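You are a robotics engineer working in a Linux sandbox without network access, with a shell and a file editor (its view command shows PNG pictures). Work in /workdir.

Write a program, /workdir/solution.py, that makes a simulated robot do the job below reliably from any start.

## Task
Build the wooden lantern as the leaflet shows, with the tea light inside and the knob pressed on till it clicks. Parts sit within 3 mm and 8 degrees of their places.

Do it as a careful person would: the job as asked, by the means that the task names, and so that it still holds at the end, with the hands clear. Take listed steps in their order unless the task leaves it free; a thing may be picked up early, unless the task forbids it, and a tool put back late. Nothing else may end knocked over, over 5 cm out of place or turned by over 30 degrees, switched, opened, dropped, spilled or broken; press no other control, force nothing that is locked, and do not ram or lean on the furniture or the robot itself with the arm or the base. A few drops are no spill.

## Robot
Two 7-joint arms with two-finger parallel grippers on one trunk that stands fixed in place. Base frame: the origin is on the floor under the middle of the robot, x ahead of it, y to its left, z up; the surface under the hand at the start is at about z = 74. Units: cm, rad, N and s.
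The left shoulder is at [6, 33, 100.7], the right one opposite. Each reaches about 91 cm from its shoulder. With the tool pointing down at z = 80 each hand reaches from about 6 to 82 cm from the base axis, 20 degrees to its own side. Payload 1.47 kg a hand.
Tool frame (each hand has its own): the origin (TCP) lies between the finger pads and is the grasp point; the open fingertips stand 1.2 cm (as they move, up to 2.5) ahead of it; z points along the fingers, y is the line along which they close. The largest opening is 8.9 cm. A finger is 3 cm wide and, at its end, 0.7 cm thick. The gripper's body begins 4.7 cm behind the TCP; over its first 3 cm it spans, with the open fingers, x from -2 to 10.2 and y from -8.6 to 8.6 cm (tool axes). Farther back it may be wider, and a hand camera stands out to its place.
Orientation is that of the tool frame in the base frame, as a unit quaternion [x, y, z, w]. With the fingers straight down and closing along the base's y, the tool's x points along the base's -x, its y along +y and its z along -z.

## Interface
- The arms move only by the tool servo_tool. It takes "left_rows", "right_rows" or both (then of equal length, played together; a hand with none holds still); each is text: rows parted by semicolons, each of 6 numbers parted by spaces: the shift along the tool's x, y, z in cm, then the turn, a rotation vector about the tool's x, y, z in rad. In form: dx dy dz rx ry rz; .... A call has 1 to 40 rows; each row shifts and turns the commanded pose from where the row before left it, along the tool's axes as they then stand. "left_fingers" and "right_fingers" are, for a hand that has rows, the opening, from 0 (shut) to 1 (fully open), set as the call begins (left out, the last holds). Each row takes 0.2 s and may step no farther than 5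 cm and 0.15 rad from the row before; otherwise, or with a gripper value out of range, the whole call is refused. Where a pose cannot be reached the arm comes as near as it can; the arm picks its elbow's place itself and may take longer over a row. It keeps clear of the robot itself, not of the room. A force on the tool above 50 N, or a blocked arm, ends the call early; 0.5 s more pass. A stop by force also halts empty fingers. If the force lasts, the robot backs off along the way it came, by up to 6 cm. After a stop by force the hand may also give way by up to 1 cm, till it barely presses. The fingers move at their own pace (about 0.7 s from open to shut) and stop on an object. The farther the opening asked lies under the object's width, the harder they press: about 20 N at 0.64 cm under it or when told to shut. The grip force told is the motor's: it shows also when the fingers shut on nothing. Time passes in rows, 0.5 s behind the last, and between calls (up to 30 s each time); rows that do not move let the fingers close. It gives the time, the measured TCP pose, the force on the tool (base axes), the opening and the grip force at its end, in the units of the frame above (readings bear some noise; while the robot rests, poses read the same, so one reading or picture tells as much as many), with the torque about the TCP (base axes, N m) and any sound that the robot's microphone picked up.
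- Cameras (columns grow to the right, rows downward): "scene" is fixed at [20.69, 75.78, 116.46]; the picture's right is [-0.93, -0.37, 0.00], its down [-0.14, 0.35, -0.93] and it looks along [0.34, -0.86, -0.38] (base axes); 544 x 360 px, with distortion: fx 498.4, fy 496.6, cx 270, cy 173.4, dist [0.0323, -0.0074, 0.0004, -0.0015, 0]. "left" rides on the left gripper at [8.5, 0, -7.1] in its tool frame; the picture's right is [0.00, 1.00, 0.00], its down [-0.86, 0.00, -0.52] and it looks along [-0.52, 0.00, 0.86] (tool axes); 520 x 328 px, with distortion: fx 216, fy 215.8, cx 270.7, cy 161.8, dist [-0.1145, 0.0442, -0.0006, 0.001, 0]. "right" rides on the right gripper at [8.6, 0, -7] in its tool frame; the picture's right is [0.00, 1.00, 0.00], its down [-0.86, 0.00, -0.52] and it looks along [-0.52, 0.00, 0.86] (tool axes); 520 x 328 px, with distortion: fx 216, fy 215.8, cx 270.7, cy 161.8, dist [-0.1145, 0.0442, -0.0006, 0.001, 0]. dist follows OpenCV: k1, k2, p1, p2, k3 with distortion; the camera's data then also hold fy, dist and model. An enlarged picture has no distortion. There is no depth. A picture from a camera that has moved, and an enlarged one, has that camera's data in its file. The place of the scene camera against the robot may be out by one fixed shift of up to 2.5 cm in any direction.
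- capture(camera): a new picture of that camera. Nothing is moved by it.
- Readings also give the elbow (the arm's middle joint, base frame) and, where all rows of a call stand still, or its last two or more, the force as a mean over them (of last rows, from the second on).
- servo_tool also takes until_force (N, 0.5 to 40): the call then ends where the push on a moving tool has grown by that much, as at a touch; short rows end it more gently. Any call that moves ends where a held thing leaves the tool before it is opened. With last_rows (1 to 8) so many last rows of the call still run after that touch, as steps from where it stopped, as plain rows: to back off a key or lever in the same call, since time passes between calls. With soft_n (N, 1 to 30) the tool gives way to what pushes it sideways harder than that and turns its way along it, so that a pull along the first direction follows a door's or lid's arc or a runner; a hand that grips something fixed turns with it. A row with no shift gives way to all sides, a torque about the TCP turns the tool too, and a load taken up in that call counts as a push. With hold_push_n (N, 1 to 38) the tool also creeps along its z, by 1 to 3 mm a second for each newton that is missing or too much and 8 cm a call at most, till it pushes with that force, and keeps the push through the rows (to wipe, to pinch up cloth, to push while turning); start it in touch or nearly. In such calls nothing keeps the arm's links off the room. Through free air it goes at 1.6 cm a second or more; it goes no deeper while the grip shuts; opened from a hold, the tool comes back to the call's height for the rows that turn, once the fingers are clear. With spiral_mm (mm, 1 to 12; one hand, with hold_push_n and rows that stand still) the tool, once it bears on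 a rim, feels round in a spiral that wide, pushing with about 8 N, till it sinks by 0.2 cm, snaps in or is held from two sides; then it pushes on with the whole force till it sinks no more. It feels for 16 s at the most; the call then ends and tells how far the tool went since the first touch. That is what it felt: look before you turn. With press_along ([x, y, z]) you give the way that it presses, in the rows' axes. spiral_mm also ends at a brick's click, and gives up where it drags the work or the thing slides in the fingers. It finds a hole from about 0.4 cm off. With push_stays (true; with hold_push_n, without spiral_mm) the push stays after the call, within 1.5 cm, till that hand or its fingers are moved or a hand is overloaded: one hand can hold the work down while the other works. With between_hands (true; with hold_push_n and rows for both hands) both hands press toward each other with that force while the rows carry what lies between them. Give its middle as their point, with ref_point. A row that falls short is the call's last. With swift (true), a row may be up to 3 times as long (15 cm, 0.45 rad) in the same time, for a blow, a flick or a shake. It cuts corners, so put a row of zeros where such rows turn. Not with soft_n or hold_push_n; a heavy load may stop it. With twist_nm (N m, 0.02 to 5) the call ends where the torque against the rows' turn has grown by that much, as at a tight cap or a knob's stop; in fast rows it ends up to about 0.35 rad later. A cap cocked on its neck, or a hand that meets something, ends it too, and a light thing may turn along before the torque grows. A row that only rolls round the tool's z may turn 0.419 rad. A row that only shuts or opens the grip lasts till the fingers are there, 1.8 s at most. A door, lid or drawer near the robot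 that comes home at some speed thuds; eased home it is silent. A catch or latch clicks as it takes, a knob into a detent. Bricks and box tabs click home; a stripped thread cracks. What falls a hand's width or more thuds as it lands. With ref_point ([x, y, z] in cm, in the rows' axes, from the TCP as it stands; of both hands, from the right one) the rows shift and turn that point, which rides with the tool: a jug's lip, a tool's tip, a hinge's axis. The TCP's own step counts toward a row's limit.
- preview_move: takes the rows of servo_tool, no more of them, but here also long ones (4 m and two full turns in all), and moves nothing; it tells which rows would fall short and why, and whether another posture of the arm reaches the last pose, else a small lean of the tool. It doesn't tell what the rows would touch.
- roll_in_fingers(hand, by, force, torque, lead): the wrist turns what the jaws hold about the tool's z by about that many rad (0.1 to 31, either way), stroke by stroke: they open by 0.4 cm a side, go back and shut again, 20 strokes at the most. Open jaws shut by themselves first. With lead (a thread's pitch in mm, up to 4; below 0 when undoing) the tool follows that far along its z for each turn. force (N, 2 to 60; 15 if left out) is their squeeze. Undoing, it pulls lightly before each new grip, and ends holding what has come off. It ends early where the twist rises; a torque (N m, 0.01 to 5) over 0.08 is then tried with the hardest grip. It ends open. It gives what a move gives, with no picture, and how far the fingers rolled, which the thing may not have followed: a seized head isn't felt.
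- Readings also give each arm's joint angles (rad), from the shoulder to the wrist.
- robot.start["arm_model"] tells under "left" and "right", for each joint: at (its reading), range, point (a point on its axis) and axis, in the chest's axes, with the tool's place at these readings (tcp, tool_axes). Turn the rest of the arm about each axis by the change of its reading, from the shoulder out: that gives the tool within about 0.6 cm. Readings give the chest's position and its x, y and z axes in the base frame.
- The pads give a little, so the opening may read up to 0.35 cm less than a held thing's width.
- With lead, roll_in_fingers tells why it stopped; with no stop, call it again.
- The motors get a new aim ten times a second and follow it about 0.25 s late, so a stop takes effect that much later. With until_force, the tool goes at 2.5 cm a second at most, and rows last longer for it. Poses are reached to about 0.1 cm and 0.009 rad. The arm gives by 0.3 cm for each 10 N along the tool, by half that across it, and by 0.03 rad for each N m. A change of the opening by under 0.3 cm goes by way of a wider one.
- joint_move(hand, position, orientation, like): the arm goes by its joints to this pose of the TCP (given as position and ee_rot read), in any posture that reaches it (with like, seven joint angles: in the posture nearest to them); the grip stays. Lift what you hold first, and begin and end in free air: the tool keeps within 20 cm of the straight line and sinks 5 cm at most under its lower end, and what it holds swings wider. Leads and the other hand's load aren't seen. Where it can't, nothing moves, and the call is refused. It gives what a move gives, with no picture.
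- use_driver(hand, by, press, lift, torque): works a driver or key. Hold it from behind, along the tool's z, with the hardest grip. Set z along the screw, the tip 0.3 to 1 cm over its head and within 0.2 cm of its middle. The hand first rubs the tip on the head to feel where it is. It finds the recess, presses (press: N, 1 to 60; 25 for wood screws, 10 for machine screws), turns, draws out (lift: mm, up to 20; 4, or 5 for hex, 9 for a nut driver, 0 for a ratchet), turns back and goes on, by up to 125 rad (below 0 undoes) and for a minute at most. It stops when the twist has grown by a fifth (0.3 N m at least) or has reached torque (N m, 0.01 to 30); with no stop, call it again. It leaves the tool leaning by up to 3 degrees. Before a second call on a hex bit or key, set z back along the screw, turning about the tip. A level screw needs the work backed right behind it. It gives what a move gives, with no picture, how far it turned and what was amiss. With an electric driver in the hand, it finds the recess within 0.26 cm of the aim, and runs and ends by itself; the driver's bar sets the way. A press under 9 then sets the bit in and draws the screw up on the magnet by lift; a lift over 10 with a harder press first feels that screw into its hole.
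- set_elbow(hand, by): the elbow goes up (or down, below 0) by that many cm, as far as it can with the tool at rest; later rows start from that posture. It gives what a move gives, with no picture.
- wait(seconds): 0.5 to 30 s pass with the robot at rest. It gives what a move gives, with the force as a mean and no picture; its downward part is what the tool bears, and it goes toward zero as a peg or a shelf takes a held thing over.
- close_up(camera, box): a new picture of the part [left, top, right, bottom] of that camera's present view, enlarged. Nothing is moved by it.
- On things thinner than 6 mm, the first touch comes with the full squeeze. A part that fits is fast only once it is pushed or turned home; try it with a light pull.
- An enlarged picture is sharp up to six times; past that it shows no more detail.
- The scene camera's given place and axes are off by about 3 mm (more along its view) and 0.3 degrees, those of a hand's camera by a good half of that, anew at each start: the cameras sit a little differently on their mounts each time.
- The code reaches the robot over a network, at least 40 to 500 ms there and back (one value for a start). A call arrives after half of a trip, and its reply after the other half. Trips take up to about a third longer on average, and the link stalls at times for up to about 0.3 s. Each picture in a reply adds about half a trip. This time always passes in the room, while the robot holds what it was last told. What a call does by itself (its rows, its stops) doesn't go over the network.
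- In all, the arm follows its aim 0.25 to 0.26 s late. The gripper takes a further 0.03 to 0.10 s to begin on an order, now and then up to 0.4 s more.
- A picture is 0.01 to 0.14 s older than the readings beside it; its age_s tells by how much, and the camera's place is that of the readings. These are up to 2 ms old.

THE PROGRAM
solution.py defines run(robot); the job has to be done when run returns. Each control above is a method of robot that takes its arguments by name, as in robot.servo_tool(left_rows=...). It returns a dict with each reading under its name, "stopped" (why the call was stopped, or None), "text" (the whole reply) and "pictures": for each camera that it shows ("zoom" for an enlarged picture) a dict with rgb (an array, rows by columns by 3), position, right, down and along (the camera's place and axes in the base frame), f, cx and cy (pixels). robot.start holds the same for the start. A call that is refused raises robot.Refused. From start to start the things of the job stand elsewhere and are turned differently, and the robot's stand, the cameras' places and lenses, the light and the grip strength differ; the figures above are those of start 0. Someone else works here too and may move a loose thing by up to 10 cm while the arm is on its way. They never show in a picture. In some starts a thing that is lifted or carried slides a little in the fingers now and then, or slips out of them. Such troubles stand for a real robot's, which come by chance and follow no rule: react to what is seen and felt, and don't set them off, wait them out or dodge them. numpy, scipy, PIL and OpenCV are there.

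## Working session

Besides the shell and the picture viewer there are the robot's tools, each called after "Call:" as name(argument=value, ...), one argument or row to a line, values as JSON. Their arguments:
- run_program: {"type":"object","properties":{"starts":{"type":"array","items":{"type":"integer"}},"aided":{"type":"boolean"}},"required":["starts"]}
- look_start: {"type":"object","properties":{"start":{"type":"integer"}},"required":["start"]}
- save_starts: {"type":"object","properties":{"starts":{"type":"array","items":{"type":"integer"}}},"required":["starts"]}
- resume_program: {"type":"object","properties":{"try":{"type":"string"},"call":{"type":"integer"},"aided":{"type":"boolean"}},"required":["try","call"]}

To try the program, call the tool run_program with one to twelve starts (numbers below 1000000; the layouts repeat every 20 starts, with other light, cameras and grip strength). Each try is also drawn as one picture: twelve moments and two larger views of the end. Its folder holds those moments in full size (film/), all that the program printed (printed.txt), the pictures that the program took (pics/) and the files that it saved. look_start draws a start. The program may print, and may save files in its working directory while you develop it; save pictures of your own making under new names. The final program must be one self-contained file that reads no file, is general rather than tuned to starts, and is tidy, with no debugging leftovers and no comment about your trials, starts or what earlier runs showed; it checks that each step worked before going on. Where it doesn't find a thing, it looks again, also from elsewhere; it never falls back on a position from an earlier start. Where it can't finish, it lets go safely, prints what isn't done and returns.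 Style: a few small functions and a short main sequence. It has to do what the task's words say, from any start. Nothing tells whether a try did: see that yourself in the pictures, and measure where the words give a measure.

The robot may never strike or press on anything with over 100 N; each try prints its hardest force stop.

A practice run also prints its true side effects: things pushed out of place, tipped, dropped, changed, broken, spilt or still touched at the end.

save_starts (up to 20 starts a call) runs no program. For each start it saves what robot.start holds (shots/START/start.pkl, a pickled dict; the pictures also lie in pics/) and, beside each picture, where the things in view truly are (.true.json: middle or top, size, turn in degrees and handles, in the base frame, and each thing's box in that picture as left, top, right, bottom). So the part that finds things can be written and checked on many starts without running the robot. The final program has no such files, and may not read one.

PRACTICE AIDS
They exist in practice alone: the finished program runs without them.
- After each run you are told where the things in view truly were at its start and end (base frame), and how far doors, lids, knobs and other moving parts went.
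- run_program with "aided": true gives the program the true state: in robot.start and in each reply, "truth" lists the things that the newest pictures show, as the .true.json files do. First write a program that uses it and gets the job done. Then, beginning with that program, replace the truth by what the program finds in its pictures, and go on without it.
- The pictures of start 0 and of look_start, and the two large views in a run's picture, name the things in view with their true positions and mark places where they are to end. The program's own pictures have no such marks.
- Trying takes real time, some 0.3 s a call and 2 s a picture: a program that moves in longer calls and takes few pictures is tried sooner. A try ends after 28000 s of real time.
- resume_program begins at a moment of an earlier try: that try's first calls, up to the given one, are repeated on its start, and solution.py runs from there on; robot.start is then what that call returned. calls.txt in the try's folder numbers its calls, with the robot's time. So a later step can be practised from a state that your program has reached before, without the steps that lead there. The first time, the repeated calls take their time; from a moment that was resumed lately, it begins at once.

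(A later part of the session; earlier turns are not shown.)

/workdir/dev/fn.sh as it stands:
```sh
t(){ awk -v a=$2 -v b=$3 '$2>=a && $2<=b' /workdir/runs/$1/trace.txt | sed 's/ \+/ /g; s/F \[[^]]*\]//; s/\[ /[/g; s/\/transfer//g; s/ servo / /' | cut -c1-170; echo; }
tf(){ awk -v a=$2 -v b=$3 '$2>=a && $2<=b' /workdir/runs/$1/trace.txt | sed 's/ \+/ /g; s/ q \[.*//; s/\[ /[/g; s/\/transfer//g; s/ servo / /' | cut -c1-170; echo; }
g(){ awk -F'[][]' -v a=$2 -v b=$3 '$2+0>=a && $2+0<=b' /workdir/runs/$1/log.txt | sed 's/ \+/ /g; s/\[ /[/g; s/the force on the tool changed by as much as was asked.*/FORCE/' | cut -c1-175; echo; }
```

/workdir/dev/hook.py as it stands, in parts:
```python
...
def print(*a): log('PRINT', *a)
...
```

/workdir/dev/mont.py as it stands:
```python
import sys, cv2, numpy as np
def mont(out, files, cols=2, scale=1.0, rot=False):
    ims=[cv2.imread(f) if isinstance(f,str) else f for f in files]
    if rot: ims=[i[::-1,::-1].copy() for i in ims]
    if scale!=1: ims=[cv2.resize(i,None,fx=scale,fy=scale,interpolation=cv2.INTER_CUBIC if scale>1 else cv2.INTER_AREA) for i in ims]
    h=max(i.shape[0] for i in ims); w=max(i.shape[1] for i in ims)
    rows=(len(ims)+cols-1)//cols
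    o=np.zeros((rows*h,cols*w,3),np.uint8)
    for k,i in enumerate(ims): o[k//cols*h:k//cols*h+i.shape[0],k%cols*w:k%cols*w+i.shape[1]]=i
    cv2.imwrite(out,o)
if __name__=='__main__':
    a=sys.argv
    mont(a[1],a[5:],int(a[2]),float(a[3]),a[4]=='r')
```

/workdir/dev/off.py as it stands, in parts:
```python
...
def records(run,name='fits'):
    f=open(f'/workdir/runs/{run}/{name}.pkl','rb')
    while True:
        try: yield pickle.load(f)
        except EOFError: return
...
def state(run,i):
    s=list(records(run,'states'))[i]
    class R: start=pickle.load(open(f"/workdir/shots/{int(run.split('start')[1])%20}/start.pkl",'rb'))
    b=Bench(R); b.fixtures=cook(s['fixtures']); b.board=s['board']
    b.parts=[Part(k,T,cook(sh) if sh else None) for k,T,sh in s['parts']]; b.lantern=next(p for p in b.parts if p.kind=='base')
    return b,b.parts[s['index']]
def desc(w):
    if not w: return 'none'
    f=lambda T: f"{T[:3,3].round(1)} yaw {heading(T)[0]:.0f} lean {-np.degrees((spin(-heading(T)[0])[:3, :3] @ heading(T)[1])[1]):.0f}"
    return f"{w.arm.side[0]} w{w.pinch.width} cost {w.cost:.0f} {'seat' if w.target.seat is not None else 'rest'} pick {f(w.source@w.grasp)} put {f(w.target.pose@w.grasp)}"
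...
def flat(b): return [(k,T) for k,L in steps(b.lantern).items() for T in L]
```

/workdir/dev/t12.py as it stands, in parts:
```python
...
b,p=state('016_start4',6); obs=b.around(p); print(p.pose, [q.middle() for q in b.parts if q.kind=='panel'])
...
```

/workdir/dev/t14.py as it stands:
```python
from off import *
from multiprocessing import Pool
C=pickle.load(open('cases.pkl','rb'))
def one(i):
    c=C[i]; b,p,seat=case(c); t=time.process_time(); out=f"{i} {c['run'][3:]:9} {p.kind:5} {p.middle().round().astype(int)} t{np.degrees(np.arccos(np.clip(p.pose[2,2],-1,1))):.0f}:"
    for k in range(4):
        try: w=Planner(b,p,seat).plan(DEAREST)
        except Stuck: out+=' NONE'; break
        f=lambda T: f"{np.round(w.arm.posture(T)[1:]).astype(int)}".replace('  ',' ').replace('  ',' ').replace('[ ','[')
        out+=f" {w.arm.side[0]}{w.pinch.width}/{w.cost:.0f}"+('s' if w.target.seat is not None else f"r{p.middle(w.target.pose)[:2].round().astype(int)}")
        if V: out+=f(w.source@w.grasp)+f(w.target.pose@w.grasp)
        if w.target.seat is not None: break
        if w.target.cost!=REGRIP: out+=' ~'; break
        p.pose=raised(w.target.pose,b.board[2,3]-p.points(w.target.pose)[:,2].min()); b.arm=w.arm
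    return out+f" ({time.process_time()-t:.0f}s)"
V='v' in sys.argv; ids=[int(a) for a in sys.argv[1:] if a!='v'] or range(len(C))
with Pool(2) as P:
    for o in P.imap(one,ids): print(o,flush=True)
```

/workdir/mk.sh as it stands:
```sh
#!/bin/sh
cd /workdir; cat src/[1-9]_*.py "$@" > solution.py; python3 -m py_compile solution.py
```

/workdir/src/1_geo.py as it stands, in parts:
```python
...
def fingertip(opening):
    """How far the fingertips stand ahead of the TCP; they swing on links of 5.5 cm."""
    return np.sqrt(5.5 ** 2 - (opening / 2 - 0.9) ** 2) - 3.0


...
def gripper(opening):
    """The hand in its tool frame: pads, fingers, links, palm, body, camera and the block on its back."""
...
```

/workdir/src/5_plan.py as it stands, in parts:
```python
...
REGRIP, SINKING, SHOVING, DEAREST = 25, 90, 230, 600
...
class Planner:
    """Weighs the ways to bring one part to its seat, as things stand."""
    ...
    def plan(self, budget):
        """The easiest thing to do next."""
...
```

```bash
cd /workdir/dev && sed -i "s/if w.target.cost!=REGRIP:/if slants(w.target.pose) or w.pinch is SHOVE:/; s/; b.arm=w.arm/; b.arm=w.arm; p.moves+=1/" t14.py && cat > t27.py <<'E'
# replan every saved state of some runs; show the ones that cost more than 12
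from off import *
from multiprocessing import Pool
def one(a):
    run,i=a; b,p=state(run,i); st=flat(b); seat=([T for k,T in st[13-len(b.parts):] if k==p.kind] or [st[-1][1]])[0]
    try: w=Planner(b,p,seat).plan(DEAREST)
    except Stuck: w=None
    return f"{run[-2:]}:{i} {p.kind} {desc(w)} "+(f"depth {fingertip(w.pinch.width)-((w.pinch.frame[:3,3]-w.grasp[:3,3])@w.grasp[:3,2]):.2f}" if w and w.pinch.frame is not None else ''), w.cost if w else 999
jobs=[(r,i) for r in sys.argv[1:] for i in range(len(list(records(r,'states'))))]
with Pool(2) as P:
    for o,c in P.imap(one,jobs):
        if c>14: print(o,flush=True)
E
time python3 t27.py 022_start74 022_start75 022_start77 022_start60
```

```text
74:11 knob r w2.48 cost 216 rest pick [ 65.6 -37.7  76.9] yaw 15 lean 22 put [ 55.9 -32.4  78.5] yaw 180 lean 23 depth 0.75
74:12 knob r w2.48 cost 145 rest pick [ 56.2 -32.8  77.8] yaw 145 lean 30 put [ 55.4 -44.   77.6] yaw 270 lean -60 depth 0.62
74:13 knob r w2.48 cost 159 rest pick [ 54.9 -34.4  77.3] yaw 90 lean 0 put [ 55.7 -32.7  77.9] yaw 135 lean 23 depth 1.30
74:14 knob r w2.48 cost 37 rest pick [ 55.  -31.2  77.9] yaw -51 lean 24 put [ 55.4 -41.   78. ] yaw 90 lean -52 depth 0.74
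75:5 panel r w0.4 cost 22 seat pick [59.2 16.4 85.4] yaw -90 lean -22 put [69.3 -1.2 87.2] yaw 270 lean -22 depth 1.30
75:6 panel l w0.4 cost 18 seat pick [63.2 16.3 85.3] yaw 90 lean -8 put [64.9 -5.7 87. ] yaw 180 lean -7 depth 1.30
75:11 knob r w2.48 cost 145 rest pick [ 73.7 -42.2  76.9] yaw 77 lean 30 put [ 60.9 -34.1  77.6] yaw 270 lean -60 depth 0.62
75:12 knob r w2.48 cost 41 rest pick [ 60.7 -31.7  77.8] yaw 269 lean 30 put [ 60.9 -34.2  77.8] yaw 270 lean -60 depth 0.61
75:13 knob r w2.48 cost 41 rest pick [ 61.4 -32.1  77.8] yaw -86 lean 30 put [ 60.9 -34.2  77.8] yaw 270 lean -60 depth 0.61
77:7 panel r w0.4 cost 17 seat pick [62.9 10.6 85.1] yaw 270 lean -15 put [ 64.8 -10.7  86.9] yaw 180 lean -15 depth 1.30
77:8 panel l w0.4 cost 15 seat pick [66.9 10.8 85.1] yaw -90 lean -7 put [65.  -2.3 87. ] yaw 180 lean -8 depth 1.30
real	1m7.467s
user	2m13.441s
sys	0m0.146s
```

```bash
cd /workdir
rm -rf src_v4; cp -r src src_v4; ./mk.sh dev/hook.py dev/drop.py
```

```text
(no output)
```

Call:
run_program(
  starts=[41,43,44,45,48,49,51,52],
  aided=true,
)

```text
start 41: the program ran to its end; ended at 1564 s after 657 calls; force stops 0; side effects: none; picture: runs/023_start41/film.png
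truly, at the start (base frame, cm): battery tea light middle [40.6, 16.4, 76.8], turned 54.0 degrees; lantern post middle [47.5, 28.0, 81.3], turned -90.0 degrees; lantern post middle [52.5, 28.0, 81.3], turned -90.0 degrees; lantern post middle [57.5, 28.0, 81.3], turned -90.0 degrees; lantern post middle [62.5, 28.0, 81.3], turned -90.0 degrees; lantern panel middle [49.0, 16.0, 80.1], turned -90.0 degrees; lantern panel middle [53.0, 16.0, 80.1], turned -90.0 degrees; lantern panel middle [57.0, 16.0, 80.1], turned -90.0 degrees; lantern panel middle [61.0, 16.0, 80.1], turned -90.0 degrees; lantern frame middle [58.5, -17.5, 75.5], turned -86.0 degrees; lantern roof middle [45.8, -38.4, 77.9], turned -63.0 degrees; lantern knob middle [38.1, -23.1, 76.2], turned -88.0 degrees; lantern base middle [55.0, -1.5, 75.8], turned -90.0 degrees; lantern project board middle [51.0, -1.5, 75.1], turned -90.0 degrees; blue sock middle [74.9, 44.6, 74.4], its own corners (two of the hem, then the upper outer ends) [[60.8, 48.3, 74.5], [74.1, 38.0, 74.5], [90.1, 45.2, 74.6], [87.4, 50.3, 74.7]], the middle of its top edge [72.0, 45.0, 74.1], 100% lying open
truly, at the end (base frame, cm): battery tea light middle [55.1, -1.3, 78.0], turned 154.0 degrees; lantern post middle [59.4, -5.5, 81.9], turned -90.0 degrees; lantern post middle [59.4, 2.9, 81.9], turned -90.0 degrees; lantern post middle [51.0, -5.5, 81.9], turned -90.0 degrees; lantern post middle [50.9, 2.9, 81.9], turned -90.0 degrees; lantern panel middle [59.4, -1.3, 81.9], turned -90.0 degrees; lantern panel middle [50.9, -1.4, 81.9], turned 90.0 degrees; lantern panel middle [55.2, -5.6, 81.9], turned 0.0 degrees; lantern panel middle [55.2, 2.8, 81.9], turned 0.0 degrees; lantern frame middle [55.2, -1.3, 87.8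], turned 0.0 degrees; lantern roof middle [55.2, -1.4, 90.7], turned 0.0 degrees; lantern knob middle [55.2, -1.4, 94.1], turned -69.0 degrees

start 43: the program ran to its end; ended at 5931 s after 1585 calls; force stops 0; side effects: none; picture: runs/023_start43/film.png
truly, at the start (base frame, cm): battery tea light middle [43.1, 16.7, 76.8], turned 110.0 degrees; lantern post middle [47.5, 28.0, 81.3], turned -90.0 degrees; lantern post middle [52.5, 28.0, 81.3], turned -90.0 degrees; lantern post middle [57.5, 28.0, 81.3], turned -90.0 degrees; lantern post middle [62.5, 28.0, 81.3], turned -90.0 degrees; lantern panel middle [49.0, 16.0, 80.1], turned -90.0 degrees; lantern panel middle [53.0, 16.0, 80.1], turned -90.0 degrees; lantern panel middle [57.0, 16.0, 80.1], turned -90.0 degrees; lantern panel middle [61.0, 16.0, 80.1], turned -90.0 degrees; lantern frame middle [44.2, -16.9, 75.5], turned 26.0 degrees; lantern roof middle [50.0, -34.8, 78.0], turned -43.0 degrees; lantern knob middle [62.0, -43.8, 75.3], turned 96.0 degrees; lantern project board middle [51.0, -1.5, 75.1], turned -90.0 degrees; lantern base middle [55.0, -1.5, 75.8], turned -90.0 degrees
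truly, at the end (base frame, cm): battery tea light middle [53.9, -1.1, 78.0], turned -112.0 degrees; lantern post middle [58.6, -5.3, 82.0], turned -85.0 degrees; lantern post middle [57.8, 3.4, 81.9], turned -85.0 degrees; lantern post middle [50.2, -6.1, 82.0], turned -85.0 degrees; lantern post middle [48.0, 10.2, 77.5], turned 149.0 degrees; lantern panel middle [65.1, -5.9, 75.1], turned 178.0 degrees; lantern panel middle [53.6, 8.0, 76.9], turned -46.0 degrees; lantern panel middle [54.4, -5.7, 81.9], turned 6.0 degrees; lantern panel middle [49.1, 0.9, 82.7], turned 96.0 degrees; lantern frame middle [44.2, -16.9, 75.5], turned 26.0 degrees; lantern roof middle [50.0, -34.8, 78.0], turned -43.0 degrees; lantern knob middle [62.0, -43.8, 75.3], turned 96.0 degrees

start 44: the program ran to its end; ended at 5555 s after 1762 calls; force stops 0; side effects: hl base tipped; picture: runs/023_start44/film.png
truly, at the start (base frame, cm): battery tea light middle [36.8, -22.7, 76.8], turned -170.0 degrees; lantern post middle [42.5, 33.0, 81.3], turned -90.0 degrees; lantern post middle [47.5, 33.0, 81.3], turned -90.0 degrees; lantern post middle [52.5, 33.0, 81.3], turned -90.0 degrees; lantern post middle [57.5, 33.0, 81.3], turned -90.0 degrees; lantern panel middle [44.0, 21.0, 80.1], turned -90.0 degrees; lantern panel middle [48.0, 21.0, 80.1], turned -90.0 degrees; lantern panel middle [52.0, 21.0, 80.1], turned -90.0 degrees; lantern panel middle [56.0, 21.0, 80.1], turned -90.0 degrees; lantern frame middle [53.5, -12.5, 75.5], turned -86.0 degrees; lantern roof middle [44.6, -34.7, 77.7], turned -116.0 degrees; lantern knob middle [38.2, -16.8, 76.2], turned 135.0 degrees; lantern base middle [50.0, 3.5, 75.8], turned -90.0 degrees; lantern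 project board middle [46.0, 3.5, 75.1], turned -90.0 degrees; lantern leaflet middle [72.7, -2.6, 87.3], turned -89.0 degrees
truly, at the end (base frame, cm): battery tea light middle [53.1, -14.8, 76.7], turned -126.0 degrees; lantern post middle [57.7, -15.5, 76.1], turned 91.0 degrees; lantern post middle [47.1, -27.3, 77.0], turned -170.0 degrees; lantern post middle [48.3, -15.7, 76.1], turned -88.0 degrees; lantern panel middle [53.0, -15.9, 76.0], turned -180.0 degrees; lantern panel middle [44.4, 3.9, 80.1], turned -37.0 degrees; lantern panel middle [36.5, 22.3, 75.8], turned 45.0 degrees; lantern panel middle [69.2, -33.6, 75.3], turned 68.0 degrees; lantern frame middle [59.3, -35.0, 75.2], turned -89.0 degrees; lantern roof middle [44.4, -35.2, 77.6], turned -115.0 degrees; lantern knob middle [38.2, -16.8, 76.2], turned 135.0 degrees; lantern base middle [53.2, -22.2, 80.7], turned -88.0 degrees

start 45: the program ran to its end; ended at 5278 s after 1730 calls; force stops 0; side effects: none; picture: runs/023_start45/film.png
truly, at the start (base frame, cm): battery tea light middle [54.8, 5.7, 76.8], turned -107.0 degrees; lantern post middle [37.5, 28.0, 81.3], turned -90.0 degrees; lantern post middle [42.5, 28.0, 81.3], turned -90.0 degrees; lantern post middle [47.5, 28.0, 81.3], turned -90.0 degrees; lantern post middle [52.5, 28.0, 81.3], turned -90.0 degrees; lantern panel middle [39.0, 16.0, 80.1], turned -90.0 degrees; lantern panel middle [43.0, 16.0, 80.1], turned -90.0 degrees; lantern panel middle [47.0, 16.0, 80.1], turned -90.0 degrees; lantern panel middle [51.0, 16.0, 80.1], turned -90.0 degrees; lantern frame middle [29.8, -9.5, 75.5], turned -44.0 degrees; lantern roof middle [33.3, -33.8, 78.0], turned 17.0 degrees; lantern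 knob middle [54.8, -34.3, 76.2], turned 48.0 degrees; lantern base middle [45.0, -1.5, 75.8], turned -90.0 degrees; lantern project board middle [41.0, -1.5, 75.1], turned -90.0 degrees; blue sock middle [64.9, 44.5, 74.4], its own corners (two of the hem, then the upper outer ends) [[50.8, 48.2, 74.5], [64.1, 37.9, 74.5], [80.1, 45.2, 74.6], [77.4, 50.2, 74.7]], the middle of its top edge [62.1, 45.0, 74.1], 100% lying open; blue sock middle [64.9, 54.0, 74.4], its own corners (two of the hem, then the upper outer ends) [[50.8, 57.7, 74.5], [64.1, 47.4, 74.5], [80.1, 54.7, 74.6], [77.4, 59.7, 74.7]], the middle of its top edge [62.1, 54.5, 74.1], 100% lying open
truly, at the end (base frame, cm): battery tea light middle [45.9, -0.9, 78.0], turned -37.0 degrees; lantern post middle [50.8, -5.6, 82.3], turned -96.0 degrees; lantern post middle [51.8, 2.8, 82.3], turned -96.0 degrees; lantern post middle [41.4, -4.6, 81.9], turned 174.0 degrees; lantern post middle [41.8, 3.6, 82.0], turned -96.0 degrees; lantern panel middle [37.5, 15.8, 76.5], turned -89.0 degrees; lantern panel middle [46.5, 3.0, 89.1], turned -6.0 degrees; lantern panel middle [51.2, -1.5, 81.8], turned -97.0 degrees; lantern panel middle [45.7, -5.1, 81.9], turned 174.0 degrees; lantern frame middle [29.7, -9.5, 75.5], turned -44.0 degrees; lantern roof middle [33.3, -33.8, 78.0], turned 17.0 degrees; lantern knob middle [54.8, -34.3, 76.2], turned 48.0 degrees

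start 48: the program ran to its end; ended at 1208 s after 630 calls; force stops 0; side effects: none; picture: runs/023_start48/film.png
truly, at the start (base frame, cm): battery tea light middle [65.8, -16.7, 76.8], turned 56.0 degrees; lantern post middle [47.5, 13.0, 81.3], turned -90.0 degrees; lantern post middle [52.5, 13.0, 81.3], turned -90.0 degrees; lantern post middle [57.5, 13.0, 81.3], turned -90.0 degrees; lantern post middle [62.5, 13.0, 81.3], turned -90.0 degrees; lantern panel middle [49.0, 1.0, 80.1], turned -90.0 degrees; lantern panel middle [53.0, 1.0, 80.1], turned -90.0 degrees; lantern panel middle [57.0, 1.0, 80.1], turned -90.0 degrees; lantern panel middle [61.0, 1.0, 80.1], turned -90.0 degrees; lantern frame middle [38.0, -19.1, 75.5], turned -85.0 degrees; lantern roof middle [52.9, -51.4, 78.0], turned 158.0 degrees; lantern knob middle [77.6, -51.0, 75.3], turned 36.0 degrees; lantern base middle [55.0, -16.5, 75.8], turned -90.0 degrees; lantern project board middle [51.0, -16.5, 75.1], turned -90.0 degrees; blue sock middle [74.9, 29.6, 74.4], its own corners (two of the hem, then the upper outer ends) [[60.8, 33.3, 74.5], [74.1, 23.0, 74.5], [90.1, 30.2, 74.6], [87.4, 35.3, 74.7]], the middle of its top edge [72.1, 30.0, 74.1], 100% lying open
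truly, at the end (base frame, cm): battery tea light middle [55.1, -16.5, 78.0], turned 60.0 degrees; lantern post middle [59.3, -20.6, 81.9], turned -90.0 degrees; lantern post middle [59.3, -12.2, 81.9], turned -88.0 degrees; lantern post middle [50.9, -20.6, 81.9], turned -180.0 degrees; lantern post middle [50.9, -12.2, 81.9], turned 180.0 degrees; lantern panel middle [59.3, -16.5, 81.9], turned -90.0 degrees; lantern panel middle [55.2, -20.6, 81.9], turned -179.0 degrees; lantern panel middle [55.0, -12.2, 81.9], turned 180.0 degrees; lantern panel middle [50.9, -16.5, 81.9], turned -90.0 degrees; lantern frame middle [55.1, -16.4, 87.8], turned -90.0 degrees; lantern roof middle [55.1, -16.3, 90.7], turned 90.0 degrees; lantern knob middle [55.1, -16.3, 94.1], turned 58.0 degrees

start 49: the program ran to its end; ended at 1496 s after 732 calls; force stops 0; side effects: none; picture: runs/023_start49/film.png
truly, at the start (base frame, cm): battery tea light middle [28.1, -27.4, 76.8], turned 131.0 degrees; lantern post middle [37.5, 13.0, 81.3], turned -90.0 degrees; lantern post middle [42.5, 13.0, 81.3], turned -90.0 degrees; lantern post middle [47.5, 13.0, 81.3], turned -90.0 degrees; lantern post middle [52.5, 13.0, 81.3], turned -90.0 degrees; lantern panel middle [39.0, 1.0, 80.1], turned -90.0 degrees; lantern panel middle [43.0, 1.0, 80.1], turned -90.0 degrees; lantern panel middle [47.0, 1.0, 80.1], turned -90.0 degrees; lantern panel middle [51.0, 1.0, 80.1], turned -90.0 degrees; lantern frame middle [48.5, -32.5, 75.5], turned -86.0 degrees; lantern roof middle [29.1, -18.1, 78.0], turned -2.0 degrees; lantern knob middle [38.5, -51.3, 76.2], turned 2.0 degrees; lantern base middle [45.0, -16.5, 75.8], turned -90.0 degrees; lantern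 project board middle [41.0, -16.5, 75.1], turned -90.0 degrees; lantern leaflet middle [71.6, -28.2, 87.3], turned -80.0 degrees
truly, at the end (base frame, cm): battery tea light middle [45.1, -16.5, 78.0], turned 174.0 degrees; lantern post middle [49.4, -20.6, 81.9], turned -180.0 degrees; lantern post middle [41.0, -20.7, 81.9], turned -90.0 degrees; lantern post middle [49.4, -12.2, 81.9], turned 180.0 degrees; lantern post middle [40.9, -12.3, 81.9], turned -90.0 degrees; lantern panel middle [45.1, -12.2, 81.9], turned -180.0 degrees; lantern panel middle [45.2, -20.7, 81.9], turned -179.0 degrees; lantern panel middle [49.4, -16.4, 81.9], turned -90.0 degrees; lantern panel middle [41.0, -16.5, 81.9], turned -90.0 degrees; lantern frame middle [45.2, -16.4, 87.8], turned 0.0 degrees; lantern roof middle [45.2, -16.4, 90.7], turned -89.0 degrees; lantern knob middle [45.2, -16.4, 94.1], turned 45.0 degrees; lantern base middle [45.2, -16.5, 75.8], turned -90.0 degrees; lantern project board middle [41.0, -16.5, 75.1], turned -90.0 degrees

start 51: the program ran to its end; ended at 1851 s after 792 calls; force stops 0; side effects: none; picture: runs/023_start51/film.png
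truly, at the start (base frame, cm): battery tea light middle [55.2, -33.3, 76.8], turned -108.0 degrees; lantern post middle [52.5, 13.0, 81.3], turned -90.0 degrees; lantern post middle [57.5, 13.0, 81.3], turned -90.0 degrees; lantern post middle [62.5, 13.0, 81.3], turned -90.0 degrees; lantern post middle [67.5, 13.0, 81.3], turned -90.0 degrees; lantern panel middle [54.0, 1.0, 80.1], turned -90.0 degrees; lantern panel middle [58.0, 1.0, 80.1], turned -90.0 degrees; lantern panel middle [62.0, 1.0, 80.1], turned -90.0 degrees; lantern panel middle [66.0, 1.0, 80.1], turned -90.0 degrees; lantern frame middle [44.9, -4.4, 75.5], turned 100.0 degrees; lantern roof middle [66.1, -29.2, 78.0], turned -91.0 degrees; lantern knob middle [47.4, -46.9, 76.2], turned -101.0 degrees; lantern base middle [60.0, -16.5, 75.8], turned -90.0 degrees; lantern project board middle [56.0, -16.5, 75.1], turned -90.0 degrees
truly, at the end (base frame, cm): lantern post middle [64.4, -20.8, 81.9], turned -89.0 degrees; lantern post middle [64.3, -12.3, 81.9], turned -89.0 degrees; lantern post middle [56.0, -20.9, 81.9], turned -179.0 degrees; lantern post middle [55.8, -12.5, 81.9], turned -89.0 degrees; lantern panel middle [55.9, -16.7, 81.9], turned 92.0 degrees; lantern panel middle [64.3, -16.6, 81.9], turned -89.0 degrees; lantern panel middle [60.2, -20.9, 81.9], turned -180.0 degrees; lantern panel middle [60.0, -12.4, 81.9], turned 1.0 degrees; lantern frame middle [60.2, -16.6, 87.8], turned 91.0 degrees; lantern roof middle [60.2, -16.6, 90.7], turned -179.0 degrees; lantern knob middle [60.2, -16.6, 94.1], turned 94.0 degrees

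start 52: the program ran to its end; ended at 1425 s after 675 calls; force stops 0; side effects: none; picture: runs/023_start52/film.png
truly, at the start (base frame, cm): battery tea light middle [51.2, -10.9, 76.8], turned 100.0 degrees; lantern post middle [52.5, 28.0, 81.3], turned -90.0 degrees; lantern post middle [57.5, 28.0, 81.3], turned -90.0 degrees; lantern post middle [62.5, 28.0, 81.3], turned -90.0 degrees; lantern post middle [67.5, 28.0, 81.3], turned -90.0 degrees; lantern panel middle [54.0, 16.0, 80.1], turned -90.0 degrees; lantern panel middle [58.0, 16.0, 80.1], turned -90.0 degrees; lantern panel middle [62.0, 16.0, 80.1], turned -90.0 degrees; lantern panel middle [66.0, 16.0, 80.1], turned -90.0 degrees; lantern frame middle [66.8, -15.8, 75.5], turned -91.0 degrees; lantern roof middle [63.0, -44.7, 77.1], turned 112.0 degrees; lantern knob middle [58.1, -13.2, 76.2], turned 163.0 degrees; lantern project board middle [56.0, -1.5, 75.1], turned -90.0 degrees; lantern base middle [60.0, -1.5, 75.8], turned -90.0 degrees
truly, at the end (base frame, cm): battery tea light middle [59.8, -1.6, 78.0], turned 85.0 degrees; lantern post middle [64.0, -5.7, 81.9], turned -91.0 degrees; lantern post middle [64.1, 2.7, 81.9], turned -89.0 degrees; lantern post middle [55.6, -5.6, 81.9], turned -90.0 degrees; lantern post middle [55.7, 2.8, 81.9], turned -91.0 degrees; lantern panel middle [64.0, -1.6, 81.9], turned -91.0 degrees; lantern panel middle [59.8, -5.7, 81.9], turned -1.0 degrees; lantern panel middle [59.9, 2.7, 81.9], turned -1.0 degrees; lantern panel middle [55.6, -1.4, 81.9], turned -91.0 degrees; lantern frame middle [59.8, -1.5, 87.8], turned -91.0 degrees; lantern roof middle [59.8, -1.5, 90.7], turned 89.0 degrees; lantern knob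 middle [59.8, -1.5, 94.1], turned -150.0 degrees
```

```bash
cd /workdir; python3 dev/drops.py runs/023_start*; for s in 43 44 45; do tail -1 runs/023_start$s/log.txt; done
```

```text
== 023_start41
 522 DROP panel [53.54 10.74 87.85] | id s0.75 [55,13,81] e0.1 t23 | PANEL IS HARD TO TAKE | pan:l0.4/47s | id s0.78 [56,12,77] e0.2 t90 | PANEL IS HARD TO TAKE | pan:l7.3/162s | LEFT ARM WAS STOPPED ON | PANEL IS HARD TO TAKE | id s0.77 [61,16,80] e0.1 t4 | pan:l0.4/4s | pan:r7.3/106r | 
 1026 DROP panel [58.38 -10.21 91.05] | id s0.96 [61,-15,76] e0.1 t90 | pan:r7.3/77r | pan:r7.3/35s | fra:r3.0/1s | fra:r3.0/2s
== 023_start43
 473 DROP panel [59.22 -1.43 95.9] | id s0.77 [54,1,81] e0.1 t42 | pan:l0.4/55s | LANTERN IS NOT WHERE IT | id s1.00 [65,-6,75] e0.2 t90 | PANEL IS HARD TO TAKE | pan:l0.4/8s | 
 726 DROP panel [53.38 9.87 94.77] | id s0.95 [54,7,79] e0.2 t57 | PANEL IS HARD TO TAKE | pan:l0.4/8s | pan:l0.4/3s | PANEL DOES NOT GO INTO
== 023_start44
 354 SLIP | id s0.85 [59,22,76] e0.1 t90 | POST IS HARD TO TAKE x2 | pos:l0/262r | pos:l1.8/147r | pos:l1.8/32s | pan:l0.4/6s | 
 755 DROP panel [50.74 9.21 95.78] | id s0.47 [52,20,82] e1.7 t90 | id s0.85 [51,20,80] e0.2 t90 | PANEL IS HARD TO TAKE | pan:l0.4/8s | 
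 914 SLIP | id s0.85 [43,21,76] e0.1 t90 | PANEL IS HARD TO TAKE | pan:l0.4/21s | HAND MET SOMETHING ON ITS | pan:l0.4/17s | FINGERS DID NOT CLOSE ON | pan:r0.4/48s | FINGERS DID NOT CLOSE ON | pan:r0.4/41s | FINGERS DID NOT CLOSE ON | PANEL IS HARD TO TAKE | pan:l0.4/20s | PANEL IS NOT WHERE IT | pan:l0.4/7s | pan:l7.3/90r | pan:l7.3/55s | 
 1447 SLIP | id s0.97 [37,25,75] e0.1 t90 | pan:l7.3/74s | pan:l0.4/78s | FINGERS DID NOT CLOSE ON | pan:l0.4/105s | FINGERS DID NOT CLOSE ON | pan:l0.4/157r | id s0.80 [56,-25,75] e0.1 t90 | pan:r7.3/109r | pan:r7.3/47s | id s0.22 [67,-15,79] e18.7 t0 | id s0.44 [50,4,76] e0.1 t0 | id s0.14 [55,3,76] e4.8 t0 | id s0.17 [65,49,79] e-1.0 tNone | id s0.16 [63,50,78] e-1.0 tNone | BASE IS NOT TO BE | id s0.50 [67,-10,80
 2465 DROP panel [38.94 30.27 82.67] | id s0.98 [44,31,76] e0.2 t83 | id s0.15 [56,3,77] e5.8 t0 | id s0.50 [50,4,76] e0.2 t0 | id s0.10 [54,4,74] e4.5 t0 | id s0.15 [75,56,78] e-1.0 tNone | id s0.13 [65,49,78] e-1.0 tNone | BASE IS NOT TO BE | pan:l7.3/134r | id s0.98 [36,31,75] e0.1 t90 | pan:l7.3/169r | id s0.79 [34,33,75] e0.1 t90 | pan:l7.3/185r | id s0.91 [56,-24,75] e0.1 t90 | pan:r7.3/208r | id s0.95 [37,22,7
== 023_start45
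 370 DROP post [43.99 9.81 94.1] | id s0.74 [46,13,83] e0.1 t0 | pos:l1.8/1s | pan:l0.4/4s | 
 586 DROP panel [38.99 16.05 90.78] | id s0.83 [41,16,81] e0.2 t25 | PANEL IS HARD TO TAKE x2 | pan:l0.4/17s | pan:l0.4/3s | 
 766 DROP panel [49.22 9.89 92.65] | id s0.81 [51,2,78] e0.1 t90 | PANEL IS HARD TO TAKE | pan:l0.4/47s | FINGERS DID NOT CLOSE ON | pan:l0.4/27s | FINGERS DID NOT CLOSE ON | pan:r0.4/34s | FINGERS DID NOT CLOSE ON | pan:r0.4/27s | FINGERS DID NOT CLOSE ON | pan:l0.4/48s | FINGERS DID NOT CLOSE ON | pan:l0.4/46s | FINGERS DID NOT CLOSE ON | pan:l0.4/45s | FINGERS DID NOT CLOSE ON | pan:l0.4/50s | FINGERS DID NOT CLOS
== 023_start48
 368 SLIP | id s0.60 [61,9,81] e0.1 t0 | pos:r1.8/2s | pan:r0.4/6s | 
 637 DROP panel [56.02 -5.39 90.65] | id s0.85 [57,-8,79] e0.0 t41 | PANEL IS HARD TO TAKE | pan:r0.4/3s | pan:r7.3/96r | pan:r7.3/38s | fra:r3.0/1s | 
 1058 SLIP | roo:r3.0/1s | kno:r2.48/2s | [1200] PRINT THE LANTERN IS
== 023_start49
 473 DROP panel [43.82 -15.61 96.04] | id s0.98 [64,-5,74] e0.2 t91 | PANEL IS HARD TO TAKE | pan:r0.4/7s | 
 577 DROP panel [44.15 -12.57 96.04] | id s0.68 [50,-10,80] e0.1 t17 | pan:r0.4/37s | pan:r0.4/7s | pan:r0.4/4s | 
 791 DROP panel [48.41 -2.51 88.51] | id s0.79 [44,0,76] e0.1 t90 | PANEL IS HARD TO TAKE | pan:r7.3/59s | PANEL IS HARD TO TAKE | pan:r7.3/310r | 
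 1083 SLIP | pan:r7.3/36s | fra:r3.0/1s | 
 1279 DROP frame [47.07 -25.98 91.43] | id s0.82 [48,-29,75] e0.1 t0 | fra:r3.0/4s | roo:r3.0/2s
== 023_start51
 470 DROP panel [54.79 -0.35 92.94] | id s0.77 [54,-2,81] e0.1 t37 | pan:r0.4/11s | RIGHT ARM WAS STOPPED ON | id s0.82 [54,1,81] e0.1 t12 | pan:r0.4/10s | 
 655 SLIP | id s1.00 [48,10,76] e0.2 t90 | PANEL IS HARD TO TAKE | pan:r0.4/7s | pan:r0.4/6s | 
 883 DROP panel [61.16 -9.15 95.54] | id s0.96 [51,-8,76] e0.1 t88 | PANEL IS HARD TO TAKE | pan:r7.3/84r | 
 1038 SLIP | id s0.91 [53,-35,75] e0.2 t90 | pan:r7.3/61s | pan:l7.3/80s | fra:r3.0/1s | roo:r3.0/2s | 
 1441 DROP roof [66.13 -29.1 93.37] | id s0.79 [66,-29,78] e0.2 t0 | roo:r3.0/11s | kno:r2.48/0s | 
 1592 SLIP | id s0.87 [66,-38,76] e0.2 t90 | KNOB IS HARD TO TAKE | kno:r2.48/41r | kno:r2.48/0s | [1844] PRINT THE LANTERN IS
== 023_start52
 294 DROP post [63.29 5.39 85.98] | id s0.79 [63,6,81] e0.1 t0 | pos:l1.8/1s x2 | 
 595 DROP panel [54.87 14.74 92.99] | id s0.91 [54,16,80] e0.1 t0 | pan:l0.4/11s | 
 688 SLIP | id s0.80 [60,6,80] e0.2 t0 | pan:l0.4/19s | pan:l0.4/8s | pan:l0.4/9s | 
 962 DROP panel [59.89 6.08 95.37] | id s0.76 [61,7,81] e0.1 t12 | pan:l0.4/18s | fra:r3.0/1s | roo:r3.0/1s | 
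 1254 DROP roof [59.94 -2.88 94.07] | id s0.77 [60,-6,92] e0.1 t0 | roo:r3.0/1s | kno:r2.48/0s | [1418] PRINT THE LANTERN IS
[5931] end real 6331 cpu 2643
[5555] end real 6105 cpu 2418
[5278] end real 5586 cpu 2035
```

```bash
cd /workdir && . dev/fn.sh && g 023_start43 470 1300 | grep -v " identify panel . s=" | cut -c1-165 | head -90
```

```text
[473] SOUND thud 219 cross/travel/enter
[473] DROP panel [59.22 -1.43 95.9 ]
[478] PRINT Trying again: the panel slipped out of the fingers
[485] fit#36 call 226 examine panel l s=0.10 d=[0.03 -0.31 -0.72] [1. -1. -7.7] at [59.22 -1.73 95.21] tilt 1 err [4.72 -2.93 14.51] tyaw -90.0 ttilt 42
[506] identify panel near [59.18 -1.42 95.93] s=0.77 at [54.49 1.28 80.58] z [-0.67 -0. 0.74] err [-0.01 0.08 -0.12] tyaw -90.0 ttilt 42 cpu 3
[522] fit#38 call 241 examine panel l s=0.96 d=[0.01 -0. 0.01] [-0.4 -0.2 0.6] at [54.5 1.28 80.58] tilt 42 err [0. 0.08 -0.12] tyaw -90.0 ttilt 42
[522] fit#39 call 241 examine base l s=0.73 d=[-0.02 0.04 0.02] [0. 0.1 -0.3] at [54.82 -1.47 75.74] tilt 0 err [0.02 0.13 -0.06] tyaw -90.0 ttilt 0
[533] fit#40 call 246 examine base l s=0.78 d=[0.02 0.02 0. ] [0.1 0. 0.1] at [54.84 -1.46 75.74] tilt 0 err [0.04 0.14 -0.06] tyaw -90.0 ttilt 0 of 27 first 0.78
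[533] plan panel l w0.4 cost 55 seat pick [51 -1 84] yaw 94 lean 6 [42 -47 52 36 3] put [59 1 91] yaw -90 lean 8 [55 -29 6 60 116] call 246
[565] fit#41 call 249 take panel l s=0.87 d=[-0.03 -0.04 -0. ] [0. 0. -0.2] at [54.47 1.24 80.58] tilt 42 err [-0.03 0.04 -0.12] tyaw -90.0 ttilt 42
[586] fit#42 call 258 take_aim panel l s=0.96 d=[0.09 0.15 -0.03] [1. -0. 0.] at [59.11 -1.26 94.18] tilt 1 err [0.01 0.14 -0.12] tyaw 90.0 ttilt 0
[586] fit#43 call 258 take_aim base l s=0.29 d=[-0.44 0.07 -0. ] [0. 0. -0.2] at [54.41 -1.39 75.8 ] tilt 0 err [0.31 -0.19 -0. ] tyaw -85.0 ttilt 0
[589] fit#44 call 260 take_aim base l s=0.29 d=[-0.29 -0.1 -0. ] [-0. 0.1 -1.9] at [54.55 -1.56 75.8 ] tilt 0 err [0.45 -0.36 -0. ] tyaw -85.0 ttilt 0
[600] stop 262 travel/set_down/put_back [51.24, -1.55, 95.34] [0.2, 0.2, 7.1] stopped in row 12 (left hand): FORCE
[604] stop 264 travel/set_down/put_back [51.29, -1.53, 95.45] [1.6, -0.9, 6.7] stopped in row 10 (left hand): FORCE
[610] stop 265 put_back/transfer/transfer [51.35, -1.7, 88.7] [-0.9, -0.4, 4.4] stopped in row 20 (left hand): FORCE
[614] PRINT Trying again: the lantern is not where it was
[621] fit#45 call 271 examine panel l s=0.04 d=[0.02 0.75 0.04] [4.6 1.7 10.2] at [54.86 1.73 85. ] tilt 43 err [1.86 -14.27 4.9 ] tyaw -90.0 ttilt 0
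[641] identify panel near [54.84 0.98 84.96] s=1.00 at [65.18 -5.82 75.12] z [-0.02 -1. -0.01] err [0.08 0.18 0.02] tyaw 178.0 ttilt 90 cpu 3
[661] fit#47 call 288 examine panel r s=0.78 d=[-0.13 -0.24 0.02] [-0.4 -3.9 -0.4] at [65.05 -6.07 75.14] tilt 91 err [-0.05 -0.07 0.04] tyaw 178.0 ttilt 90
[670] PRINT Putting off: the panel is hard to take where it lies
[670] fit#48 call 292 examine base r s=0.87 d=[-0.82 0.19 0.08] [0. 0.2 4.7] at [54.02 -1.26 75.87] tilt 0 err [-0.08 -0.06 0.07] tyaw -85.0 ttilt 0 of 27 first 0.87
[705] fit#49 call 299 examine panel l s=0.92 d=[-0.05 -0.17 -0.11] [0.3 0. -0. ] at [53.04 16.13 79.96] tilt 0 err [0.04 0.13 -0.14] tyaw -90.0 ttilt 0
[705] plan panel l w0.4 cost 8 seat pick [53 16 85] yaw 90 lean 0 [43 -20 0 47 -70] put [54 -5 87] yaw 185 lean 0 [55 -38 0 60 43] call 299
[712] fit#50 call 302 take panel l s=0.99 d=[-0. -0.02 -0. ] [0. -0. -0.] at [53.04 16.11 79.96] tilt 0 err [0.04 0.11 -0.14] tyaw -90.0 ttilt 0
[726] DROP panel [53.38 9.87 94.77]
[731] PRINT Trying again: the panel slipped out of the fingers
[737] fit#51 call 317 examine panel l s=0.04 d=[0.51 0.29 -0.04] [5.7 -3.9 -0.1] at [53.91 10.14 94.74] tilt 7 err [-3.09 -5.86 14.64] tyaw -90.0 ttilt 0
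[757] identify panel near [53.4 9.86 94.78] s=0.95 at [53.75 6.62 78.64] z [-0.09 -0.83 0.55] err [0.05 0.12 -0.16] tyaw -17.0 ttilt 57 cpu 3
[775] fit#53 call 333 examine panel l s=0.99 d=[-0.02 0.03 -0.05] [0.3 -0.9 0.2] at [53.73 6.65 78.59] tilt 57 err [0.03 0.15 -0.21] tyaw -17.0 ttilt 57
[784] PRINT Putting off: the panel is hard to take where it lies
[784] fit#54 call 337 examine base l s=0.72 d=[0.1 0.18 -0.09] [-0.1 0.1 0.1] at [54.12 -1.08 75.71] tilt 0 err [0.02 0.12 -0.09] tyaw -85.0 ttilt 0 of 27 first 0.72
[815] fit#55 call 341 examine panel l s=0.96 d=[-0.08 -0.19 -0.16] [0.2 0.2 0.1] at [57.02 16.12 79.91] tilt 0 err [0.02 0.12 -0.19] tyaw -90.0 ttilt 0
[815] plan panel l w0.4 cost 8 seat pick [57 16 85] yaw 90 lean 0 [47 -18 0 50 -71] put [54 -5 87] yaw 185 lean 0 [55 -38 0 60 43] call 341
[822] fit#56 call 344 take panel l s=0.99 d=[0.01 0.02 -0. ] [0. -0. -0.1] at [57.03 16.14 79.91] tilt 0 err [0.03 0.14 -0.19] tyaw -90.0 ttilt 0
[839] fit#57 call 353 take_aim panel l s=0.98 d=[0.05 0.14 0.03] [0.1 -0.3 0. ] at [54.64 -5.19 94.15] tilt 1 err [-0.06 0.11 -0.15] tyaw 5.0 ttilt 1
[839] fit#58 call 353 take_aim base l s=0.72 d=[-0.04 0.08 -0. ] [0. 0.1 0. ] at [54.09 -1. 75.79] tilt 0 err [-0.01 0.2 -0.01] tyaw -85.0 ttilt 0
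[876] fit#59 call 370 examine panel r s=0.96 d=[0.26 -0.33 0.05] [-0.2 0.2 0.1] at [54.72 -5.52 81.92] tilt 0 err [0.22 -0.12 0.02] tyaw 5.0 ttilt 0
[876] fit#60 call 370 examine base r s=0.79 d=[-0.05 -0.3 0.06] [-0. 0. -0.] at [54.04 -1.29 75.85] tilt 0 err [-0.06 -0.09 0.05] tyaw -85.0 ttilt 0
[892] fit#61 call 377 examine panel l s=0.97 d=[-0.09 -0.21 -0.29] [-0.1 0.2 0.2] at [61.01 16.11 79.78] tilt 0 err [0.01 0.11 -0.32] tyaw -90.0 ttilt 0
[892] plan panel l w0.4 cost 3 seat pick [61 16 85] yaw 90 lean -0 [51 -17 0 53 -73] put [50 -2 87] yaw 95 lean 0 [50 -38 0 54 -47] call 377
[899] fit#62 call 380 take panel l s=0.97 d=[0.02 0.16 0. ] [0. -0. -0.1] at [61.03 16.28 79.78] tilt 0 err [0.03 0.28 -0.32] tyaw -90.0 ttilt 0
[913] fit#63 call 387 take_aim panel l s=0.90 d=[0.04 -0.14 0.05] [-0.9 -0.1 0. ] at [50.02 -1.68 94.21] tilt 1 err [0.02 0.22 -0.19] tyaw -85.0 ttilt 0
[913] fit#64 call 387 take_aim base l s=0.75 d=[0.07 0.14 -0.01] [0.1 0. 0.4] at [54.11 -1.15 75.85] tilt 0 err [0.01 0.05 0.05] tyaw -85.0 ttilt 0
[919] stop 390 enter/seat_load/transfer [50.01, -1.52, 97.26] [0.3, -0.1, 0.9] stopped in row 10 (left hand): FORCE
[921] fit#65 call 392 take_aim panel l s=0.84 d=[0.09 -0.01 0.01] [0.3 -0. 0. ] at [49.95 -1.46 94.24] tilt 0 err [0.05 0.24 -0.16] tyaw -85.0 ttilt 1
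[921] fit#66 call 392 take_aim base l s=0.74 d=[0.02 0.04 -0.01] [0. -0. -0.] at [54.13 -1.11 75.84] tilt 0 err [0.03 0.09 0.04] tyaw -85.0 ttilt 0
[938] stop 404 enter/seat_load/transfer [49.82, -1.46, 97.31] [0.2, -1.1, 0.7] stopped in row 10 (left hand): FORCE
[939] fit#67 call 406 take_aim panel l s=0.95 d=[-0.05 -0.03 0.01] [-0.1 0.1 -0. ] at [49.84 -1.52 94.06] tilt 0 err [0.04 0.18 -0.24] tyaw -85.0 ttilt 1
[939] fit#68 call 406 take_aim base l s=0.73 d=[-0. -0. -0.01] [0. -0. -0.] at [54.13 -1.11 75.83] tilt 0 err [0.03 0.09 0.03] tyaw -85.0 ttilt 0
[947] stop 410 enter/seat_load/transfer [49.79, -1.45, 97.28] [0.2, 0.4, 1.5] stopped in row 9 (left hand): FORCE
[948] fit#69 call 412 take_aim panel l s=0.95 d=[0.02 -0. 0.04] [0. -0. 0.] at [49.81 -1.51 94.17] tilt 0 err [0.11 0.19 -0.13] tyaw -85.0 ttilt 1
[948] fit#70 call 412 take_aim base l s=0.76 d=[0.02 0.01 -0.01] [0. -0. 0.] at [54.14 -1.11 75.83] tilt 0 err [0.04 0.09 0.03] tyaw -85.0 ttilt 0
[955] stop 415 enter/seat_load/transfer [49.96, -1.47, 97.28] [-0.2, 0.1, 0.5] stopped in row 9 (left hand): FORCE
[957] fit#71 call 417 take_aim panel l s=0.78 d=[0. 0.01 -0.04] [0.5 0.1 0. ] at [49.99 -1.48 94.11] tilt 1 err [0.09 0.12 -0.19] tyaw -85.0 ttilt 1
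[957] fit#72 call 417 take_aim base l s=0.76 d=[-0.03 -0.03 -0.01] [0. -0. 0.] at [54.12 -1.14 75.82] tilt 0 err [0.02 0.06 0.02] tyaw -85.0 ttilt 0
[967] stop 423 enter/seat_load/transfer [49.88, -1.28, 97.29] [0.3, -0.1, 1.1] stopped in row 10 (left hand): FORCE
[968] fit#73 call 425 take_aim panel l s=0.89 d=[-0.02 -0.05 0. ] [0.1 -0. -0. ] at [49.97 -1.42 94.14] tilt 0 err [0.07 0.18 -0.16] tyaw -85.0 ttilt 0
[968] fit#74 call 425 take_aim base l s=0.74 d=[0. 0.03 -0.01] [0. -0. 0.] at [54.12 -1.11 75.81] tilt 0 err [0.02 0.09 0.01] tyaw -85.0 ttilt 0
[975] stop 428 enter/seat_load/transfer [49.93, -1.41, 97.31] [0.1, 0.1, 0.9] stopped in row 10 (left hand): FORCE
[977] fit#75 call 430 take_aim panel l s=0.84 d=[0.01 -0.03 0.02] [-0.2 0. 0. ] at [49.96 -1.73 94.01] tilt 0 err [0.06 0.07 -0.19] tyaw -85.0 ttilt 0
[977] fit#76 call 430 take_aim base l s=0.74 d=[-0. 0. -0.01] [0. -0. 0.] at [54.12 -1.11 75.81] tilt 0 err [0.02 0.09 0.01] tyaw -85.0 ttilt 0
[985] stop 435 enter/seat_load/transfer [49.85, -1.35, 97.31] [0.3, 0.1, 0.2] stopped in row 10 (left hand): FORCE
[987] fit#77 call 437 take_aim panel l s=0.84 d=[-0.03 0.02 -0.03] [0.3 0. -0. ] at [49.87 -1.44 94.13] tilt 1 err [0.07 0.16 -0.17] tyaw -85.0 ttilt 1
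[987] fit#78 call 437 take_aim base l s=0.74 d=[-0.01 -0.01 -0. ] [-0.1 0. 0. ] at [54.11 -1.12 75.8 ] tilt 0 err [0.01 0.08 0. ] tyaw -85.0 ttilt 0
[995] stop 441 enter/seat_load/transfer [50.04, -1.32, 97.32] [-0.1, -0.1, 1.1] stopped in row 9 (left hand): FORCE
[996] fit#79 call 443 take_aim panel l s=0.95 d=[0. 0.07 0.1 ] [0.6 0. 0. ] at [50.1 -1.44 94.16] tilt 1 err [0.1 0.06 -0.14] tyaw -84.0 ttilt 0
[996] fit#80 call 443 take_aim base l s=0.77 d=[0.03 0.02 -0.01] [-0. 0. -0.1] at [54.14 -1.1 75.8 ] tilt 0 err [0.04 0.1 -0. ] tyaw -85.0 ttilt 0
[1005] stop 448 enter/seat_load/transfer [50.03, -1.12, 97.31] [0.3, -0.8, 1.8] stopped in row 8 (left hand): FORCE
[1006] fit#81 call 450 take_aim panel l s=0.89 d=[0.05 -0.08 -0.06] [-0.3 -0.1 0. ] at [50.04 -1.35 94.15] tilt 0 err [0.04 0.05 -0.15] tyaw -85.0 ttilt 1
[1006] fit#82 call 450 take_aim base l s=0.75 d=[-0. -0.02 -0. ] [-0. -0. 0.] at [54.14 -1.12 75.8 ] tilt 0 err [0.04 0.08 -0. ] tyaw -85.0 ttilt 0
[1012] stop 453 enter/seat_load/transfer [49.93, -1.56, 97.33] [0.4, 0.2, 1.8] stopped in row 8 (left hand): FORCE
[1022] stop 457 set_down/put_back/transfer [61.01, 16.51, 86.36] [0.7, 1.3, -0.4] stopped in row 5 (left hand): FORCE
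[1026] PRINT Trying again: the panel does not go into its seat
[1032] fit#83 call 463 examine panel l s=0.98 d=[-0.05 -0.16 -1.51] [0.1 -0.3 0.1] at [61.01 16.06 79.82] tilt 0 err [0.01 0.06 -0.28] tyaw -90.0 ttilt 0
[1042] fit#84 call 468 examine base l s=0.69 d=[-0.03 0.03 -0.05] [-0.1 0. 0. ] at [54.11 -1.09 75.75] tilt 0 err [0.01 0.11 -0.05] tyaw -85.0 ttilt 0 of 27 first 0.
[1042] plan panel l w0.4 cost 4 seat pick [61 16 85] yaw 90 lean 0 [51 -17 0 53 -72] put [50 -1 87] yaw -85 lean 0 [50 -38 0 54 133] call 468
[1068] fit#85 call 471 take panel l s=0.99 d=[0. 0.15 -0. ] [0. -0. -0.1] at [61.02 16.21 79.82] tilt 0 err [0.02 0.21 -0.28] tyaw -90.0 ttilt 0
[1085] fit#86 call 478 take_aim panel l s=0.88 d=[0.05 0.16 -0.01] [1. 0.2 -0. ] at [49.88 -1.5 94.12] tilt 1 err [0.08 -0.1 0.42] tyaw 95.0 ttilt 1
[1085] fit#87 call 478 take_aim base l s=0.73 d=[-0.11 0.08 -0.01] [-0.1 0.1 0.2] at [54. -1.01 75.79] tilt 0 err [-0.1 0.19 -0.01] tyaw -85.0 ttilt 0
[1133] fit#88 call 503 examine panel l s=0.18 d=[-0.57 0.1 0.68] [1.1 0.7 -1. ] at [49.26 -1.31 82.56] tilt 1 err [0.16 -2.21 -0.14] tyaw 96.0 ttilt 49
[1152] identify panel near [49.83 -1.41 81.87] s=0.79 at [49.11 1.03 82.59] z [-0.09 0.75 -0.65] err [0.01 0.13 -0.11] tyaw 96.0 ttilt 49 cpu 6
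[1170] fit#90 call 516 examine panel l s=0.78 d=[-0.01 -0.01 -0.02] [-0.3 0.1 -0.1] at [49.1 1.01 82.57] tilt 131 err [-0. 0.11 -0.13] tyaw 96.0 ttilt 49
[1170] fit#91 call 516 examine base l s=0.36 d=[0.07 -0.04 -0. ] [0. 0.1 -0.2] at [54.08 -1.05 75.79] tilt 0 err [0.08 0.05 -0.01] tyaw -85.0 ttilt 0
[1181] fit#92 call 521 examine base l s=0.59 d=[0. -0.01 0.19] [3.8 0. 0.2] at [54.01 -1.03 75.98] tilt 4 err [0.01 0.07 0.18] tyaw -85.0 ttilt 0 of 27 first 0.59
[1217] fit#93 call 530 identify base l s=0.58 d=[-1.06 0.89 -2.6 ] [121. -53.4 -38.4] at [54.02 -1.02 75.99] tilt 4 err [0.02 0.08 0.19] tyaw -85.0 ttilt 0 of 32 fir
[1217] identify base near [54. -1.01 75.79] s=0.58 at [54.02 -1.02 75.99] z [0. -0.06 1. ] err [0.02 0.08 0.19] tyaw -85.0 ttilt 0 cpu 32
[1260] fit#94 call 535 examine base l s=0.58 d=[-0.01 0. -0. ] [0.2 -0.1 0.3] at [54.01 -1.02 75.99] tilt 4 err [0.01 0.08 0.19] tyaw -85.0 ttilt 0 of 27 first 0.58
```

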